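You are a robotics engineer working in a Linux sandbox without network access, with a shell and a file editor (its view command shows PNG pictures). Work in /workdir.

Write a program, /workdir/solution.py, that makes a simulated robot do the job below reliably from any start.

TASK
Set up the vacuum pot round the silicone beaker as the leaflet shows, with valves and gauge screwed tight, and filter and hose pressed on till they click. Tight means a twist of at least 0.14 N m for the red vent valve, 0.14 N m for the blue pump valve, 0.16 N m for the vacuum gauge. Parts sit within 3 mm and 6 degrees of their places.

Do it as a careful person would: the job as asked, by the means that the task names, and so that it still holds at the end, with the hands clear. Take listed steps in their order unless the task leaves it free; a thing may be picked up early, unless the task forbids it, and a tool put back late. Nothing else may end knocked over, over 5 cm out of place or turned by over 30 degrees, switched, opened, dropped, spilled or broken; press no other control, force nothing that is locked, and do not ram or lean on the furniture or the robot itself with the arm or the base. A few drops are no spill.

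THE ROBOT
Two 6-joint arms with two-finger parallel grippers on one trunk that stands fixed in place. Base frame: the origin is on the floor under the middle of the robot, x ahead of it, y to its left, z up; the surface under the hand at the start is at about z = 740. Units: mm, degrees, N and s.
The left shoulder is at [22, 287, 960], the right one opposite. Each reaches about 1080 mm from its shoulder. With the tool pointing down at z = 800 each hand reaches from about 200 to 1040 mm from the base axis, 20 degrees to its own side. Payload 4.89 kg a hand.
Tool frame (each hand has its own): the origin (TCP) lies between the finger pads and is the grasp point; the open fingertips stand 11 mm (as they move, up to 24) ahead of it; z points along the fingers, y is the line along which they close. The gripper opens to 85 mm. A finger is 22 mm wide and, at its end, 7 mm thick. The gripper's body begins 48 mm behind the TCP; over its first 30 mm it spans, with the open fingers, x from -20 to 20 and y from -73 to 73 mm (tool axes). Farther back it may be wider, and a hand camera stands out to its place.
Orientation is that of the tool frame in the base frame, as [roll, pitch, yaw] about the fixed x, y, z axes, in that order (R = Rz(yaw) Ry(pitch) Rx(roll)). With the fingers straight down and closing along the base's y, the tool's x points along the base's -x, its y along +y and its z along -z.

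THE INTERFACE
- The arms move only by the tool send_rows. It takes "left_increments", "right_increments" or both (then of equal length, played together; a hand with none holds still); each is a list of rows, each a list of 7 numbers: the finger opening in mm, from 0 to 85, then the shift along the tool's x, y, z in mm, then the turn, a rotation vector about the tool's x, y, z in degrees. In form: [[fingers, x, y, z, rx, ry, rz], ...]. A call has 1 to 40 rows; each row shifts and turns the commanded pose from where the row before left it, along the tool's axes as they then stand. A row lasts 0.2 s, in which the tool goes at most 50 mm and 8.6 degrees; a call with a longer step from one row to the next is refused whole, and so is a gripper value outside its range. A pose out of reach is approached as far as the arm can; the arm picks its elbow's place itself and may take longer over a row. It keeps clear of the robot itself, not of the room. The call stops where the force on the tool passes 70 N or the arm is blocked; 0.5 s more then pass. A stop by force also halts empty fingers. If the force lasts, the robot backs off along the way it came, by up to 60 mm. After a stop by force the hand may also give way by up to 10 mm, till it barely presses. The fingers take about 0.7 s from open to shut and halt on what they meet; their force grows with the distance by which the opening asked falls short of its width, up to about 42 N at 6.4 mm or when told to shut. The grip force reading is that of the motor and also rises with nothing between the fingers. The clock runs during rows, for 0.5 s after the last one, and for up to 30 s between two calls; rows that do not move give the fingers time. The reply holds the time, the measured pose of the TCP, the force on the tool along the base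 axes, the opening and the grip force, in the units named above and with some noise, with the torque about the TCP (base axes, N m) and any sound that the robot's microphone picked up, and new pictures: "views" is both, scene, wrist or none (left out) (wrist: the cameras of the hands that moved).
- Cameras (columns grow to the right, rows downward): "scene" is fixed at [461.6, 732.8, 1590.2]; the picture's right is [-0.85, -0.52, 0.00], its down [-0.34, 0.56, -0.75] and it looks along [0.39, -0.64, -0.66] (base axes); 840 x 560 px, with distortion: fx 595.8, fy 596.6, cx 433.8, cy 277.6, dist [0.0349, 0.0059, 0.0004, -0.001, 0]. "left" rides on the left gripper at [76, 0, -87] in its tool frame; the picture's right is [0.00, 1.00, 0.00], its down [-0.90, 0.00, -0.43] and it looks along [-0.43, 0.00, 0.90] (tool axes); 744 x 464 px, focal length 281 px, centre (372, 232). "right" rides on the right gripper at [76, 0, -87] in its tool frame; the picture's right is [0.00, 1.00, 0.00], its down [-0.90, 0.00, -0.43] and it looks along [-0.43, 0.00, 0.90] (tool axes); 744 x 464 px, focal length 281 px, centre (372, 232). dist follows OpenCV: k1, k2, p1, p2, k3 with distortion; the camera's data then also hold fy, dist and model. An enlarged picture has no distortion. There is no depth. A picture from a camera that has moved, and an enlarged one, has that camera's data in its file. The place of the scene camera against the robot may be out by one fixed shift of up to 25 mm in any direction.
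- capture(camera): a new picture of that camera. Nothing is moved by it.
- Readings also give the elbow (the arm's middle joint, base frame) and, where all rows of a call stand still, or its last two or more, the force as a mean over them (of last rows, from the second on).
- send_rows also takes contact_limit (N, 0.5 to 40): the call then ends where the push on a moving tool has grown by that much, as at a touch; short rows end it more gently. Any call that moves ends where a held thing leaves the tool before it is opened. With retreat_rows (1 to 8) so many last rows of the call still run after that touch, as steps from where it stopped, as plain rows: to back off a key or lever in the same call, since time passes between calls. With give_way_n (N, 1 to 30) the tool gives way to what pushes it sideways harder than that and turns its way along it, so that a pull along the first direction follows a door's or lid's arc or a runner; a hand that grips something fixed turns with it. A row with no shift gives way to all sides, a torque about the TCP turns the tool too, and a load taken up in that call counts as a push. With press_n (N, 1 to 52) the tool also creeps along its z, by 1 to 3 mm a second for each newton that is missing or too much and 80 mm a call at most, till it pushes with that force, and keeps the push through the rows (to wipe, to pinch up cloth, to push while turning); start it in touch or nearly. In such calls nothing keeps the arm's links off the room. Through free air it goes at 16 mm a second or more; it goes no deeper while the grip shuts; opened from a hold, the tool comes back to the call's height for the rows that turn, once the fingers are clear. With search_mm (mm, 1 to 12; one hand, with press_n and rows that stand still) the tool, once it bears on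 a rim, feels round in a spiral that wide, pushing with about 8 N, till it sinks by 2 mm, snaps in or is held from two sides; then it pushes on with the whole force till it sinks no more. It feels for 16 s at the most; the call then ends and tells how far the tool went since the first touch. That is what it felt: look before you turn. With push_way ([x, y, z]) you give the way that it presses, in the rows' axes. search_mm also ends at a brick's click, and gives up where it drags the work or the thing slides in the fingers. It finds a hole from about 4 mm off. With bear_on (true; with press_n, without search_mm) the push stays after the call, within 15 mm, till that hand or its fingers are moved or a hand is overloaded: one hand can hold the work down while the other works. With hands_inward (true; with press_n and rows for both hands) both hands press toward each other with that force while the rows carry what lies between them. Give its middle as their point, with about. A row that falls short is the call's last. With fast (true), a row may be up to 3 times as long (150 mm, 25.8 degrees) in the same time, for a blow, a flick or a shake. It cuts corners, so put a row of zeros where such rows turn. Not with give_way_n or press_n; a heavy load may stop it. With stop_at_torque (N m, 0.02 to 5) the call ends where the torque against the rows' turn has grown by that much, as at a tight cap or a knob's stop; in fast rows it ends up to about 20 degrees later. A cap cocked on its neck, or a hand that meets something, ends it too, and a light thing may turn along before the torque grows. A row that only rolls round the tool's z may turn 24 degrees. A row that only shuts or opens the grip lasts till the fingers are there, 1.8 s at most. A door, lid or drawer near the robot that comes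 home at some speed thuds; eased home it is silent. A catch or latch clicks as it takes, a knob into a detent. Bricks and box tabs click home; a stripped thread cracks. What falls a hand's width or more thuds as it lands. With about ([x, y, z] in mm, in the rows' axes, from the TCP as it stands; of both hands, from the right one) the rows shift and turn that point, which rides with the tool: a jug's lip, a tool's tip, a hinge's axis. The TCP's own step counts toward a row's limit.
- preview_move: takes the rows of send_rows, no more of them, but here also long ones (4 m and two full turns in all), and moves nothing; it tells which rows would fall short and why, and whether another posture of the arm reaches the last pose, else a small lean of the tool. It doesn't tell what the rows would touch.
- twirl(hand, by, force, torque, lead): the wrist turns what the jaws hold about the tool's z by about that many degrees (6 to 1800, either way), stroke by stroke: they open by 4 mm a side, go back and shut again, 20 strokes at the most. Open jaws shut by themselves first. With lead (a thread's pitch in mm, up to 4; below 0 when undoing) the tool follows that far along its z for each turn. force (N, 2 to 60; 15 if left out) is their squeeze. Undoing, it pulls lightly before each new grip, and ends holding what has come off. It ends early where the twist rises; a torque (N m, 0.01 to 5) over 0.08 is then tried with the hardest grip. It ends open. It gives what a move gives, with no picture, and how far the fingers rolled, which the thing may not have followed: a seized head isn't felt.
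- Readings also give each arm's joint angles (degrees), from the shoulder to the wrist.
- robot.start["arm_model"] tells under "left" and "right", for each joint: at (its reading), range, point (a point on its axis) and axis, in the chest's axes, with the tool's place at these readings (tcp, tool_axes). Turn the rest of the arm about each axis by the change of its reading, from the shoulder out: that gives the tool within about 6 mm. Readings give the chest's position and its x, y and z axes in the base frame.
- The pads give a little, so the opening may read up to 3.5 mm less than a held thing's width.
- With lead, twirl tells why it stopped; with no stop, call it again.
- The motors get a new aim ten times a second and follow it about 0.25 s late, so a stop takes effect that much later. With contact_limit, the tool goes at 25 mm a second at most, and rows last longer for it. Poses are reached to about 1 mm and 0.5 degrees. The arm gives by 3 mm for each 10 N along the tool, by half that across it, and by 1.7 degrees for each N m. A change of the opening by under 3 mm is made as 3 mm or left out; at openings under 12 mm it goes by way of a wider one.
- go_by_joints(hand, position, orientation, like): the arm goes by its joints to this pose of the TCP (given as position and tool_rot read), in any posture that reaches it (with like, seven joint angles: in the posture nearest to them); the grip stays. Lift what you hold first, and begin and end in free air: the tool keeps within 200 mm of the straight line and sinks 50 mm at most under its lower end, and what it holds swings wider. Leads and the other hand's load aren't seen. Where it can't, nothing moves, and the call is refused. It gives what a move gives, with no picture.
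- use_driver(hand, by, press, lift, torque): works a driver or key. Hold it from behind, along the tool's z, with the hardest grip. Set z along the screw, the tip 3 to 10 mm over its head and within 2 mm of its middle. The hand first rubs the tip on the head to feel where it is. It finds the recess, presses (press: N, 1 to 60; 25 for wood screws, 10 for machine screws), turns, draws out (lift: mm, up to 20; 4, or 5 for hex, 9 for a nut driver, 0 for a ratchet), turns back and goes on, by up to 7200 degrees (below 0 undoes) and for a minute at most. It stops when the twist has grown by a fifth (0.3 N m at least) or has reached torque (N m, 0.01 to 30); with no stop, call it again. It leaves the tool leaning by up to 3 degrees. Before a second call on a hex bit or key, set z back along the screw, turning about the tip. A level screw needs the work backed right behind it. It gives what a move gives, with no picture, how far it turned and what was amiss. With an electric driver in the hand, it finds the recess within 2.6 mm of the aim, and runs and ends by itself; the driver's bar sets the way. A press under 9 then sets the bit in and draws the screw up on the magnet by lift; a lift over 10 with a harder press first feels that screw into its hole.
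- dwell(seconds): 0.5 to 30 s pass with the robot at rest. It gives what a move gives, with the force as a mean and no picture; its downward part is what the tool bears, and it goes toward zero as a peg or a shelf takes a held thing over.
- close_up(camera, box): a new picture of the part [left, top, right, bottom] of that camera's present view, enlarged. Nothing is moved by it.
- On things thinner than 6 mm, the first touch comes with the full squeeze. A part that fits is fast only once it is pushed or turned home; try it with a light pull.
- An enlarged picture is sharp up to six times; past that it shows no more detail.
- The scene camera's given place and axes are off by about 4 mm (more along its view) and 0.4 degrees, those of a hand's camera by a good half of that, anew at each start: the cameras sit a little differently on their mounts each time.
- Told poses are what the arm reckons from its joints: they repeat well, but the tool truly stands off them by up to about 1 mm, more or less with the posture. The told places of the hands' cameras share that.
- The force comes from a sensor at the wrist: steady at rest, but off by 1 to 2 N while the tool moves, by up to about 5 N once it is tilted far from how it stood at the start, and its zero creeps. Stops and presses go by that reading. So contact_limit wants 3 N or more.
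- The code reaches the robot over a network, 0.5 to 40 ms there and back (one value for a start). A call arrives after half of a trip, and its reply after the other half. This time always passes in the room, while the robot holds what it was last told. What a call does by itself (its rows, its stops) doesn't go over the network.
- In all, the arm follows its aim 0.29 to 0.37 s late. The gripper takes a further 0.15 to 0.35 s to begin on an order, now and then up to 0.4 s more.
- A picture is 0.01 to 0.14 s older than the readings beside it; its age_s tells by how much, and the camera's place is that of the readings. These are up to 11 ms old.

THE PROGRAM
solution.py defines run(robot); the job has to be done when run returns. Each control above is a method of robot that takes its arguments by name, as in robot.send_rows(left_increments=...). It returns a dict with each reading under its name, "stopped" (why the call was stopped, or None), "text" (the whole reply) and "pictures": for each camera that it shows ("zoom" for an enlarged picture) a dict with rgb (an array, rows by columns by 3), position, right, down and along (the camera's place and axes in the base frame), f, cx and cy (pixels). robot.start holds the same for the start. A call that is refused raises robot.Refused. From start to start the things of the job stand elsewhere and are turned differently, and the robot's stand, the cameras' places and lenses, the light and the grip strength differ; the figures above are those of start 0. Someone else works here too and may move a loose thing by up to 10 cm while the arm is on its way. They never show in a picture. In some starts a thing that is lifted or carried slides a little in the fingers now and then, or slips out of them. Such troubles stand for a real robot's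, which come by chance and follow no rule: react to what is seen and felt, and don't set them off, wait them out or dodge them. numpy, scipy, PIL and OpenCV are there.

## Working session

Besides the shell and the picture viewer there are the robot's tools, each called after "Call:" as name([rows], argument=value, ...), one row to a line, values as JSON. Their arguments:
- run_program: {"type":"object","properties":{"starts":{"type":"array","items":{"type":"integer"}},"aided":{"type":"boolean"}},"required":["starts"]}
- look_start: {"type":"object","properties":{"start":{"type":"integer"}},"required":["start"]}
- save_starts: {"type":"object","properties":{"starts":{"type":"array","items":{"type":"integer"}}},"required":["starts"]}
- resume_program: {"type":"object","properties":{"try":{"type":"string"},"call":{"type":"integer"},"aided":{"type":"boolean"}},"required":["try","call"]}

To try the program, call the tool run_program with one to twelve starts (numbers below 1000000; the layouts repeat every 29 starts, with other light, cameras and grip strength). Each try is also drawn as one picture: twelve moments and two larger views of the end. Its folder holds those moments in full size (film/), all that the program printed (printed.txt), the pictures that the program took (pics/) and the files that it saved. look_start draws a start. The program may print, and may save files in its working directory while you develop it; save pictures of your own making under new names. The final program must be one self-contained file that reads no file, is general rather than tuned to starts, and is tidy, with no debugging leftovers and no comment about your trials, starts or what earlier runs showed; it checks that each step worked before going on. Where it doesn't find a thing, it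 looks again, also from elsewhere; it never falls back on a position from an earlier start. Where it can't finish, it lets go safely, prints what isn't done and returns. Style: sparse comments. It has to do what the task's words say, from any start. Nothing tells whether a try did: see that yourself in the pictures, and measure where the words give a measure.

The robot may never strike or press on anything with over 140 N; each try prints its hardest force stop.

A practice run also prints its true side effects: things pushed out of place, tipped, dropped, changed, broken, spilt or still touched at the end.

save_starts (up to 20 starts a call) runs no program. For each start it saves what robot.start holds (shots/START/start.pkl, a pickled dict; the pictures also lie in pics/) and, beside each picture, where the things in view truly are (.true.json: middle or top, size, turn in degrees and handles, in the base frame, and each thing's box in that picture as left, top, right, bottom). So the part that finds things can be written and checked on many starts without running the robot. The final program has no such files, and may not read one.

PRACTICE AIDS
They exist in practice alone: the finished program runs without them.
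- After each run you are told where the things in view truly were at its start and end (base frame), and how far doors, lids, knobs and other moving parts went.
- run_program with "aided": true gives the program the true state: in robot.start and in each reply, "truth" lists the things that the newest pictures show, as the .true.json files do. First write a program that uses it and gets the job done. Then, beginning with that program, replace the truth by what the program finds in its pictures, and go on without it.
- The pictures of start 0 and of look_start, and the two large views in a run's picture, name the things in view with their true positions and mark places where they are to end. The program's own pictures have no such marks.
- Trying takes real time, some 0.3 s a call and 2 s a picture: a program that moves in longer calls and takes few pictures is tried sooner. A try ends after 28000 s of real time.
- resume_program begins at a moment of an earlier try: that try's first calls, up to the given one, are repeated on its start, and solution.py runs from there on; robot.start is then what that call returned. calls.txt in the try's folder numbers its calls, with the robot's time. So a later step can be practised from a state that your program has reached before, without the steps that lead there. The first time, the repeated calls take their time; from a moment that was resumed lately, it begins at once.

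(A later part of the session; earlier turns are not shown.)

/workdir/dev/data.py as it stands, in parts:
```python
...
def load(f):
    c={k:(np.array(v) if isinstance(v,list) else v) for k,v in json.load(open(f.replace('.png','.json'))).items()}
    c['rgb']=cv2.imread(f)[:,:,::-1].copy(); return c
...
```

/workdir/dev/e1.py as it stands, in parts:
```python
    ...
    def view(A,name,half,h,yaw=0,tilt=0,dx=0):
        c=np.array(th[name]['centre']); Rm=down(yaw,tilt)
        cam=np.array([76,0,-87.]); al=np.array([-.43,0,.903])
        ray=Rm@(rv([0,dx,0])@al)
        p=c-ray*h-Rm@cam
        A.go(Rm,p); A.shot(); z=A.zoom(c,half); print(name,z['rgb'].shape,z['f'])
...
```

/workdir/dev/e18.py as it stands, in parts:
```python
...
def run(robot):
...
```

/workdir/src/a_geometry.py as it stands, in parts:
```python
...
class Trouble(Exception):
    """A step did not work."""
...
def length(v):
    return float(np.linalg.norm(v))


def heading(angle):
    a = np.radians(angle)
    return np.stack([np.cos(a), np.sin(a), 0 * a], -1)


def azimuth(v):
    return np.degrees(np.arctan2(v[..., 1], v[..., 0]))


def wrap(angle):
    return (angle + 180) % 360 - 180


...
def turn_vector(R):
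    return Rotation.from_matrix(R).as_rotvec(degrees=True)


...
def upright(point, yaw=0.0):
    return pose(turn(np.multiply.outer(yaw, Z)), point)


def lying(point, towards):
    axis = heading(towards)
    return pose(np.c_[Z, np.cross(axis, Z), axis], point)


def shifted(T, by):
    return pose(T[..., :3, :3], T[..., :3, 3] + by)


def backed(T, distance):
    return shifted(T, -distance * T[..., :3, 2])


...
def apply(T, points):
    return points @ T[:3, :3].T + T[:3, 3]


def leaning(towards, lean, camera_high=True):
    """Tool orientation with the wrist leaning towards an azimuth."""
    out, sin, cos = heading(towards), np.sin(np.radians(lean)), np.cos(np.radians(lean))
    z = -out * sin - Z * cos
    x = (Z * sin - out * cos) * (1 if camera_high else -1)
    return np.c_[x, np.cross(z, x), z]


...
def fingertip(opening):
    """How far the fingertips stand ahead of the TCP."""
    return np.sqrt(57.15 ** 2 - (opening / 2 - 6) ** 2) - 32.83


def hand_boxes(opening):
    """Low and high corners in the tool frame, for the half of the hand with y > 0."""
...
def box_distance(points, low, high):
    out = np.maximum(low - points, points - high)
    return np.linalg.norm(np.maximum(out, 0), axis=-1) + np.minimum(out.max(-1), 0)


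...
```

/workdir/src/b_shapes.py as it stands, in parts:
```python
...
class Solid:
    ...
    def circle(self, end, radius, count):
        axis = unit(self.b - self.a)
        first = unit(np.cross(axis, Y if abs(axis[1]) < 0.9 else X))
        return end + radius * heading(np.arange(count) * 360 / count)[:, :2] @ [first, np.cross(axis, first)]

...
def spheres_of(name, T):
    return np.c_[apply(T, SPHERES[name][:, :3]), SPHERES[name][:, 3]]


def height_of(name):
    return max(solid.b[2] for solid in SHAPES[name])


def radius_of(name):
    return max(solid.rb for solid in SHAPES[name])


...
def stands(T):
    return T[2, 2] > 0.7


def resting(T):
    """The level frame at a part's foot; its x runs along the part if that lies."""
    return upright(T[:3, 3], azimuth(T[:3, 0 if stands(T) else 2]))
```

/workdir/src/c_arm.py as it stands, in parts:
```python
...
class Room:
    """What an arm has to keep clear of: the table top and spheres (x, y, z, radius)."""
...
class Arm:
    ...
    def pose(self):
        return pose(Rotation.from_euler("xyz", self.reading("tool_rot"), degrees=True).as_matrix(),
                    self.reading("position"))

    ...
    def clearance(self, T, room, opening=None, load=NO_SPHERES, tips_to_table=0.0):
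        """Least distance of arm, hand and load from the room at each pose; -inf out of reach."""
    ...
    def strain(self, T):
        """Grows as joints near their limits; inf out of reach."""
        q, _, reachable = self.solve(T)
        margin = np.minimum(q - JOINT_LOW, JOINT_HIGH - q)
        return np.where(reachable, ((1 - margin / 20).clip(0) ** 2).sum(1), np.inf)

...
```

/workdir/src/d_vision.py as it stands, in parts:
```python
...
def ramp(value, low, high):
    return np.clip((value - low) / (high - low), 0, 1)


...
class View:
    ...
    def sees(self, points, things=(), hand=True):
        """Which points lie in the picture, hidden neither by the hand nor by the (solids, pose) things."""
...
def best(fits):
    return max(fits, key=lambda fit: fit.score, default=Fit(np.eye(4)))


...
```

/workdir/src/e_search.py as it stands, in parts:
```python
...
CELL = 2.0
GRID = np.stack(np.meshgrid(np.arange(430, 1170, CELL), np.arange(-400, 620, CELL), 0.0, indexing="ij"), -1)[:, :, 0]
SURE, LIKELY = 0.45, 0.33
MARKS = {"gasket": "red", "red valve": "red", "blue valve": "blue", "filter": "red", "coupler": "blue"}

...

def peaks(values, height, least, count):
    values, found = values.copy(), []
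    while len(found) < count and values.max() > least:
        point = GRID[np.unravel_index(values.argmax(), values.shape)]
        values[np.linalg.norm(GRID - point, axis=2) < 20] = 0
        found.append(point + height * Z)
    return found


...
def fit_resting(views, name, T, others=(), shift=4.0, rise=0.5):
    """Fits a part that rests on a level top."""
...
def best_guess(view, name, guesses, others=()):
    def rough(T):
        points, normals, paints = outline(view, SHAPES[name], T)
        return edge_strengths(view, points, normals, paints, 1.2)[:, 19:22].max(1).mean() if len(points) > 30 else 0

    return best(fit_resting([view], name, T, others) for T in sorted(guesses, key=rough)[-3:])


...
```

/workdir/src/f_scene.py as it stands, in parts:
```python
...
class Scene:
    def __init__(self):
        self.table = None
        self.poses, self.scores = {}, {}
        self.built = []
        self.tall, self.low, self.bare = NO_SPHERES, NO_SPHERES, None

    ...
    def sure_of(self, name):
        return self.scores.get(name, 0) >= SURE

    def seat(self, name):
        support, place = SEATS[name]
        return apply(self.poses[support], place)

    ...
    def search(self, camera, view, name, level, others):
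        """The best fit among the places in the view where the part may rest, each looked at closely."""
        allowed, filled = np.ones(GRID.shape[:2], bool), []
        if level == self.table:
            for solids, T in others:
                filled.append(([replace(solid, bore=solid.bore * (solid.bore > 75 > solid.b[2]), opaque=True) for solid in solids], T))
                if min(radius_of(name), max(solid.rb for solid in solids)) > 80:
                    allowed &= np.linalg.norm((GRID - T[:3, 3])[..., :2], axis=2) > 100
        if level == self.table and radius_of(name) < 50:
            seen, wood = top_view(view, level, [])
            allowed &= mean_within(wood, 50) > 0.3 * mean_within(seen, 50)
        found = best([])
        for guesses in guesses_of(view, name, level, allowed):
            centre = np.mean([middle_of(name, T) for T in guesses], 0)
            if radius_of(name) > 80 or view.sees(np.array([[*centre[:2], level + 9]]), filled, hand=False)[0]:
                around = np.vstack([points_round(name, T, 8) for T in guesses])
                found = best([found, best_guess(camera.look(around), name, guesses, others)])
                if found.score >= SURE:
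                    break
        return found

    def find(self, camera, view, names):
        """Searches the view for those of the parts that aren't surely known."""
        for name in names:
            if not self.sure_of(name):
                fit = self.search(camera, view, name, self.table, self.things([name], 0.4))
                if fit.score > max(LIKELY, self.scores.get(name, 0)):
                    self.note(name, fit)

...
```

View /workdir/v/a.png

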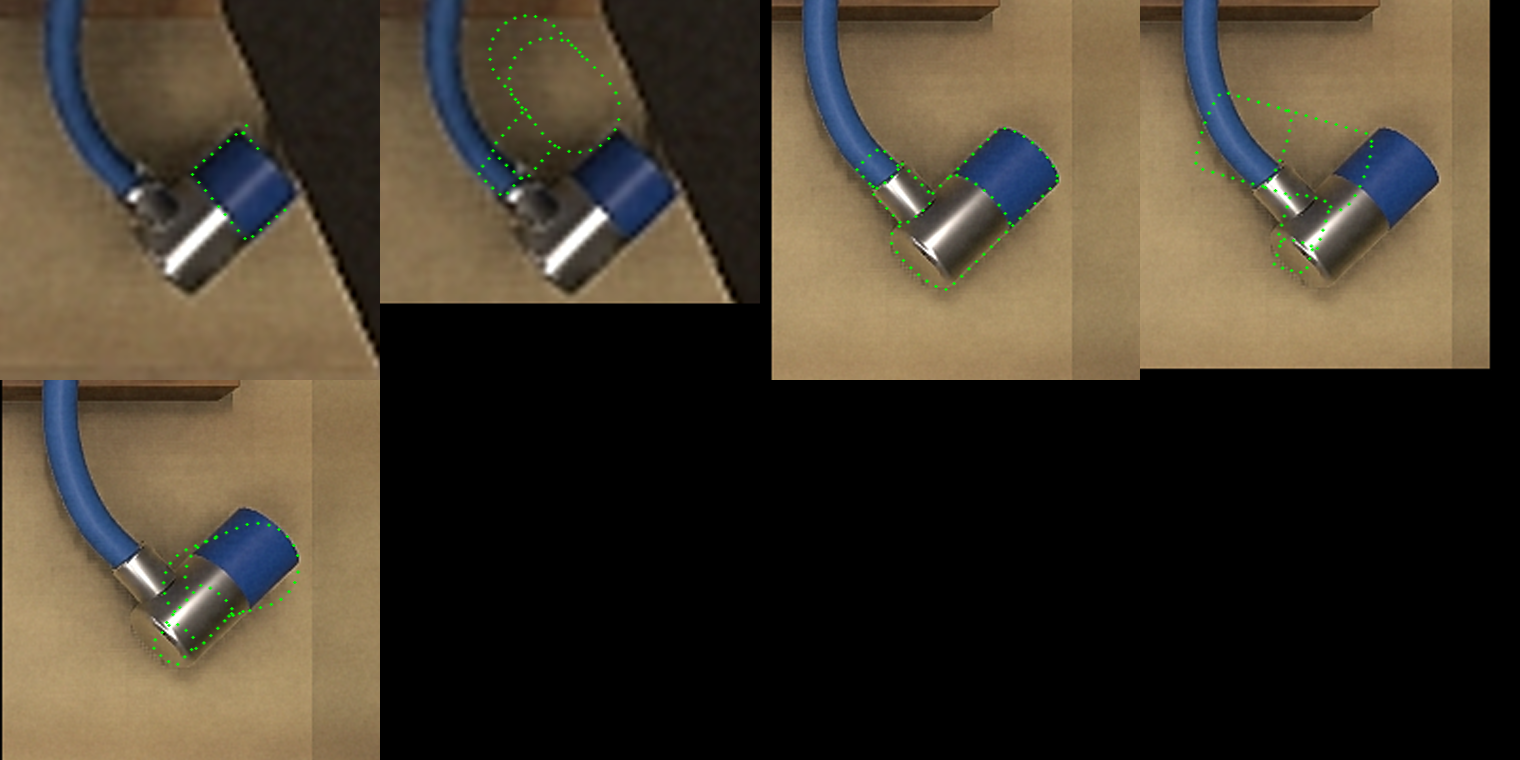

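```bash
cd /workdir && python - <<'E'
s=open('src/e_search.py').read()
s=s.replace('''    return best(fit_resting([view], name, T, others) for T in sorted(guesses, key=rough)[-3:])
''','''    def fitted(T):
        fit = fit_resting([view], name, T, others)
        shown = view.sees(spheres_of(name, fit.pose)[:, :3]).mean()
        return Fit(fit.pose, fit.score * min(1, shown / 0.7))

    return best(map(fitted, sorted(guesses, key=rough)[-3:]))
''')
s=s.replace("SURE, LIKELY = 0.45, 0.33","CLEAR, SURE, LIKELY = 0.55, 0.45, 0.33")
open('src/e_search.py','w').write(s)
s=open('src/f_scene.py').read()
s=s.replace("            if not self.sure_of(name):\n                fit = self.search","            if self.scores.get(name, 0) < CLEAR:\n                fit = self.search")
s=s.replace("that aren't surely known","that haven't shown clearly yet")
s=s.replace("if found.score >= SURE:","if found.score >= CLEAR:")
open('src/f_scene.py','w').write(s)
E
cat > src/g_plan.py <<'E'


# ---------------------------------------------------------------- planning

STANDOFF = 50.0


@dataclass
class Hold:
    """Where along a part's axis the pads go, how low their tips reach, and the part's width there."""
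    at: float
    floor: float
    width: float
    opening: float
    squeeze: float = 0.0


VALVE_STANDING, VALVE_LYING = Hold(27, 17, 26.8, 42), Hold(26, 2.5, 26.8, 42)
STANDING_HOLDS = {
    "beaker": Hold(70, 52, 55, 72, 50), "gasket": Hold(11, 4, 18, 36), "lid": Hold(27, 18.5, 31.4, 50),
    "red valve": VALVE_STANDING, "blue valve": VALVE_STANDING, "gauge": Hold(29, 21, 46.6, 62),
    "filter": Hold(12, 4, 18.7, 34), "coupler": Hold(20, 8, 18.7, 34)}
LYING_HOLDS = {
    "red valve": VALVE_LYING, "blue valve": VALVE_LYING,
    "filter": Hold(13, 3, 18.7, 32), "coupler": Hold(9.3, 4, 18.7, 32)}


@dataclass
class Grasp:
    """The tool's pose in the part's resting frame."""
    tool: np.ndarray
    hold: Hold
    cost: float


@dataclass
class Plan:
    cost: float
    arm: Arm = None
    grasp: Grasp = None
    goal: np.ndarray = None
    final: bool = True


def pinch(R, point, floor, width):
    """The tool's pose with the pads' middle through point and their lowest corner at the height floor."""
    depth = (point[2] - floor - 11 * abs(R[2, 0])) / -R[2, 2]
    return pose(R, point + (depth - fingertip(width)) * R[:, 2])


def grasps_of(name, T):
    if stands(T):
        hold = STANDING_HOLDS[name]
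        directions = range(0, 360, 180 if name == "coupler" else 15)
        for towards, lean, offset in product(directions, (0, 15, 30), (88, -88) if name == "gasket" else (0,)):
            point = hold.at * Z + offset * heading(towards + 90)
            yield Grasp(pinch(leaning(towards, lean), point, hold.floor, hold.width), hold, lean / 25)
        return
    across, size = LYING_HOLDS[name], height_of(name)
    lengthways = Hold(size / 2, across.floor, size, size + 16)
    for towards, lean, high in product((0, 180, 90, -90), (0, 15, 30, 45), (True, False)):
        hold = lengthways if towards % 180 else across
        if lean or high:
            point = hold.at * X - 18 * (1 / np.cos(np.radians(lean)) - 1) * heading(towards)
            tool = pinch(leaning(towards, lean, high), point, hold.floor - radius_of(name), hold.width)
            yield Grasp(tool, hold, (hold is lengthways) + (45 - lean) / 90)


class Planner:
    def __init__(self, scene, arms):
        self.scene, self.arms = scene, arms
        self.failed = []

    def room(self, arm, without=()):
        other = next(each for each in self.arms if each is not arm)
        return Room(self.scene.table, np.vstack([self.scene.spheres(without), other.spheres()]))

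    def effort(self, arm, tools, room, opening, lift):
        """The cost of working at each of these poses; inf where the arm can't."""
        cost = sum(arm.strain(T) for T in (tools, backed(tools, STANDOFF), shifted(tools, lift * Z))) / 3
        for T in (tools, backed(tools, STANDOFF / 2), backed(tools, STANDOFF), shifted(tools, lift * Z)):
            left = np.isfinite(cost)
            if left.any():
                gap = arm.clearance(T[left], room, opening, tips_to_table=20)
                cost[left] += np.where(gap > 1.0, 2 / gap.clip(1.0, 25), np.inf)
        return cost

    def clutter_cost(self, tool, opening):
        """How much hose or other low things lie under the fingers."""
        local = apply(np.linalg.inv(tool), self.scene.low[:, :3])
        local = local[np.linalg.norm(local, axis=1) < 150]
        local[:, 1] = abs(local[:, 1])
        boxes = hand_boxes(opening)
        gaps = box_distance(local[:, None], boxes[:, 0], boxes[:, 1]).min(1)
        return min(6.0, 0.6 * ramp(-gaps, -5, 0).sum())

    def picks(self, name, T):
        """Ways to take the part from this pose, the best first."""
        grasps, found = list(grasps_of(name, T)), []
        for arm in self.arms:
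            room = self.room(arm, [name])
            for opening in {grasp.hold.opening for grasp in grasps}:
                group = [grasp for grasp in grasps if grasp.hold.opening == opening]
                tools = resting(T) @ np.array([grasp.tool for grasp in group])
                for grasp, tool, cost in zip(group, tools, self.effort(arm, tools, room, opening, 70)):
                    if np.isfinite(cost):
                        tried = sum(length((tool - other)[:3] * [40, 40, 40, 1]) < 25 for other in self.failed)
                        found.append(Plan(cost + grasp.cost + 3 * tried + self.clutter_cost(tool, opening), arm, grasp))
        return sorted(found, key=lambda plan: plan.cost)

    def move(self, name, T, goals, costs, bound=np.inf):
        """The best way to bring the part from T to one of the goals."""
        chosen, rooms = Plan(bound), {arm: self.room(arm, [name]) for arm in self.arms}
        for pick in self.picks(name, T):
            if pick.cost + costs.min() >= chosen.cost:
                break
            start = resting(T) @ pick.grasp.tool
            tools = goals @ np.linalg.inv(T) @ start
            swing = np.linalg.norm(turn_vector(tools[:, :3, :3] @ start[:3, :3].T), axis=1)
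            total = pick.cost + costs + swing / 360
            open_ = np.flatnonzero((total < chosen.cost) & (tools[:, 2, 2] < 0.1))
            if len(open_):
                total = total[open_] + self.effort(pick.arm, tools[open_], rooms[pick.arm], pick.grasp.hold.opening, hover_of(name))
                if total.min() < chosen.cost:
                    chosen = Plan(total.min(), pick.arm, pick.grasp, goals[open_[total.argmin()]])
        return chosen

    def seats(self, name):
        """The poses in which the part may go on, and what speaks against each."""
        yaws = np.arange(0.0, 360, 15)
        costs = 0 * yaws
        if name == "lid":
            handles = azimuth(self.scene.poses["pot"][:3, 0]) + np.array([0, 180])
            yaws = handles[np.argsort(abs(wrap(handles + 110)))[:1]]
            costs = np.zeros(1)
        elif name == "coupler":
            costs = 1.0 * (yaws > 0) + abs(wrap(yaws)) / 90
            yaws = yaws + barb_direction(self.scene)
        return upright(self.scene.seat(name), yaws), costs

    def free_spots(self, name):
        """Bare places on the table among the things, each with room round it."""
        scene = self.scene
        spheres = scene.spheres([name])
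        points = np.float32([T[:2, 3] for T in scene.poses.values()] + scene.first_places)
        cells = np.zeros(GRID.shape[:2], np.uint8)
        cv2.fillConvexPoly(cells, cv2.convexHull(np.int32((points - GRID[0, 0, :2]) / CELL)[:, ::-1].copy()), 1)
        free = np.uint8(scene.bare)
        for x, y, _, radius in spheres:
            cv2.circle(free, (round((y - GRID[0, 0, 1]) / CELL), round((x - GRID[0, 0, 0]) / CELL)), round(radius / CELL), 0, -1)
        spare = CELL * cv2.distanceTransform(free, cv2.DIST_L2, 5) * cells - max(radius_of(name), height_of(name) / 2)
        reach = np.min([np.linalg.norm((GRID - arm.base)[..., :2], axis=2) for arm in self.arms], 0)
        values = np.where(spare > 8, 100 + spare.clip(0, 50) - 0.2 * (reach - 700).clip(0), 0)
        return peaks(values, scene.table, 0, 4, apart=90)

    def put_downs(self, name, T, spots, yaws):
        """Poses on the table for a part that rests as in T."""
        foot = 0 if stands(T) else radius_of(name)
        level = shifted(resting(T) @ (np.eye(4) if stands(T) else lying(0 * Z, 0)), -T[:3, 3])
        if not stands(T):
            level = level @ upright(0 * Z, 90 * np.sign(T[:3, 0] @ level[:3, 1] + 1e-9))
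        turned = upright(0 * Z, np.asarray(yaws, float)) @ level
        return np.concatenate([shifted(turned, spot + foot * Z - turned[:, :3, 2] * [1, 1, 0] * height_of(name) / 2)
                               for spot in spots])

    def bring(self, name):
        """A plan that brings the part to its seat or, failing that, to a better place on the table."""
        T, seats = self.scene.poses[name], self.seats(name)
        chosen, detour = self.move(name, T, *seats), 4.0
        if chosen.cost > detour + 2:
            yaws = range(0, 360, 45) if name in LYING else (0, 90, 180, 270)
            for goal in self.put_downs(name, T, self.free_spots(name), yaws):
                first = self.move(name, T, goal[None], np.array([detour]), chosen.cost)
                if first.arm:
                    total = first.cost + self.move(name, goal, *seats, chosen.cost - first.cost).cost
                    if total < chosen.cost - 0.01:
                        chosen = replace(first, cost=total, final=False)
        if not chosen.arm:
            raise Trouble(f"no way to take the {name}")
        return chosen

    def stroke(self, name, hold, yaws=np.arange(0.0, -720, -6)):
        """The arm and its longest run of clear poses, clockwise round the standing part's axis."""
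        runs = []
        for arm, lean in product(self.arms, (0, 12, 25)):
            tools = upright(self.scene.poses[name][:3, 3], yaws) @ pinch(leaning(0, lean), hold.at * Z, hold.floor, hold.width)
            cost = self.effort(arm, tools, self.room(arm, [name]), hold.opening, 10)
            for count in (40, 30, 20, 12, 8):
                means = np.convolve(cost, np.ones(count + 1), "valid") / count
                first = means.argmin()
                runs.append((means[first] + 40 / count + lean / 8, arm, tools[first:first + count + 1]))
        cost, arm, tools = min(runs, key=lambda run: run[0])
        if not np.isfinite(cost):
            raise Trouble(f"no way to turn the {name}")
        return arm, tools


def hover_of(name):
    return 125.0 if name == "beaker" else 70.0


def barb_direction(scene):
    return azimuth(scene.poses["lid"][:3, 0]) + 90
E
python - <<'E'
s=open('/workdir/src/e_search.py').read()
s=s.replace("def peaks(values, height, least, count):","def peaks(values, height, least, count, apart=20):").replace("axis=2) < 20] = 0","axis=2) < apart] = 0")
open('/workdir/src/e_search.py','w').write(s)
s=open('/workdir/src/f_scene.py').read()
s=s.replace("        self.built = []\n","        self.built, self.first_places = [], []\n")
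open('/workdir/src/f_scene.py','w').write(s)
E
ls shots | head -50 | tr '\n' ' '; ls shots/0 shots/0/pics; python - <<'E'
import json,glob
for t in json.load(open(glob.glob('/workdir/shots/0/pics/*scene*.true.json')[0])): print(t)
E
```

```text
0 1 10 11 12 13 14 15 16 17 18 19 2 20 21 22 23 24 25 26 27 28 3 4 5 6 7 8 9 shots/0:
pics
start.pkl

shots/0/pics:
000_left.json
000_left.png
000_left.true.json
000_right.json
000_right.png
000_right.true.json
000_scene.json
000_scene.png
000_scene.true.json
time_s
things
```

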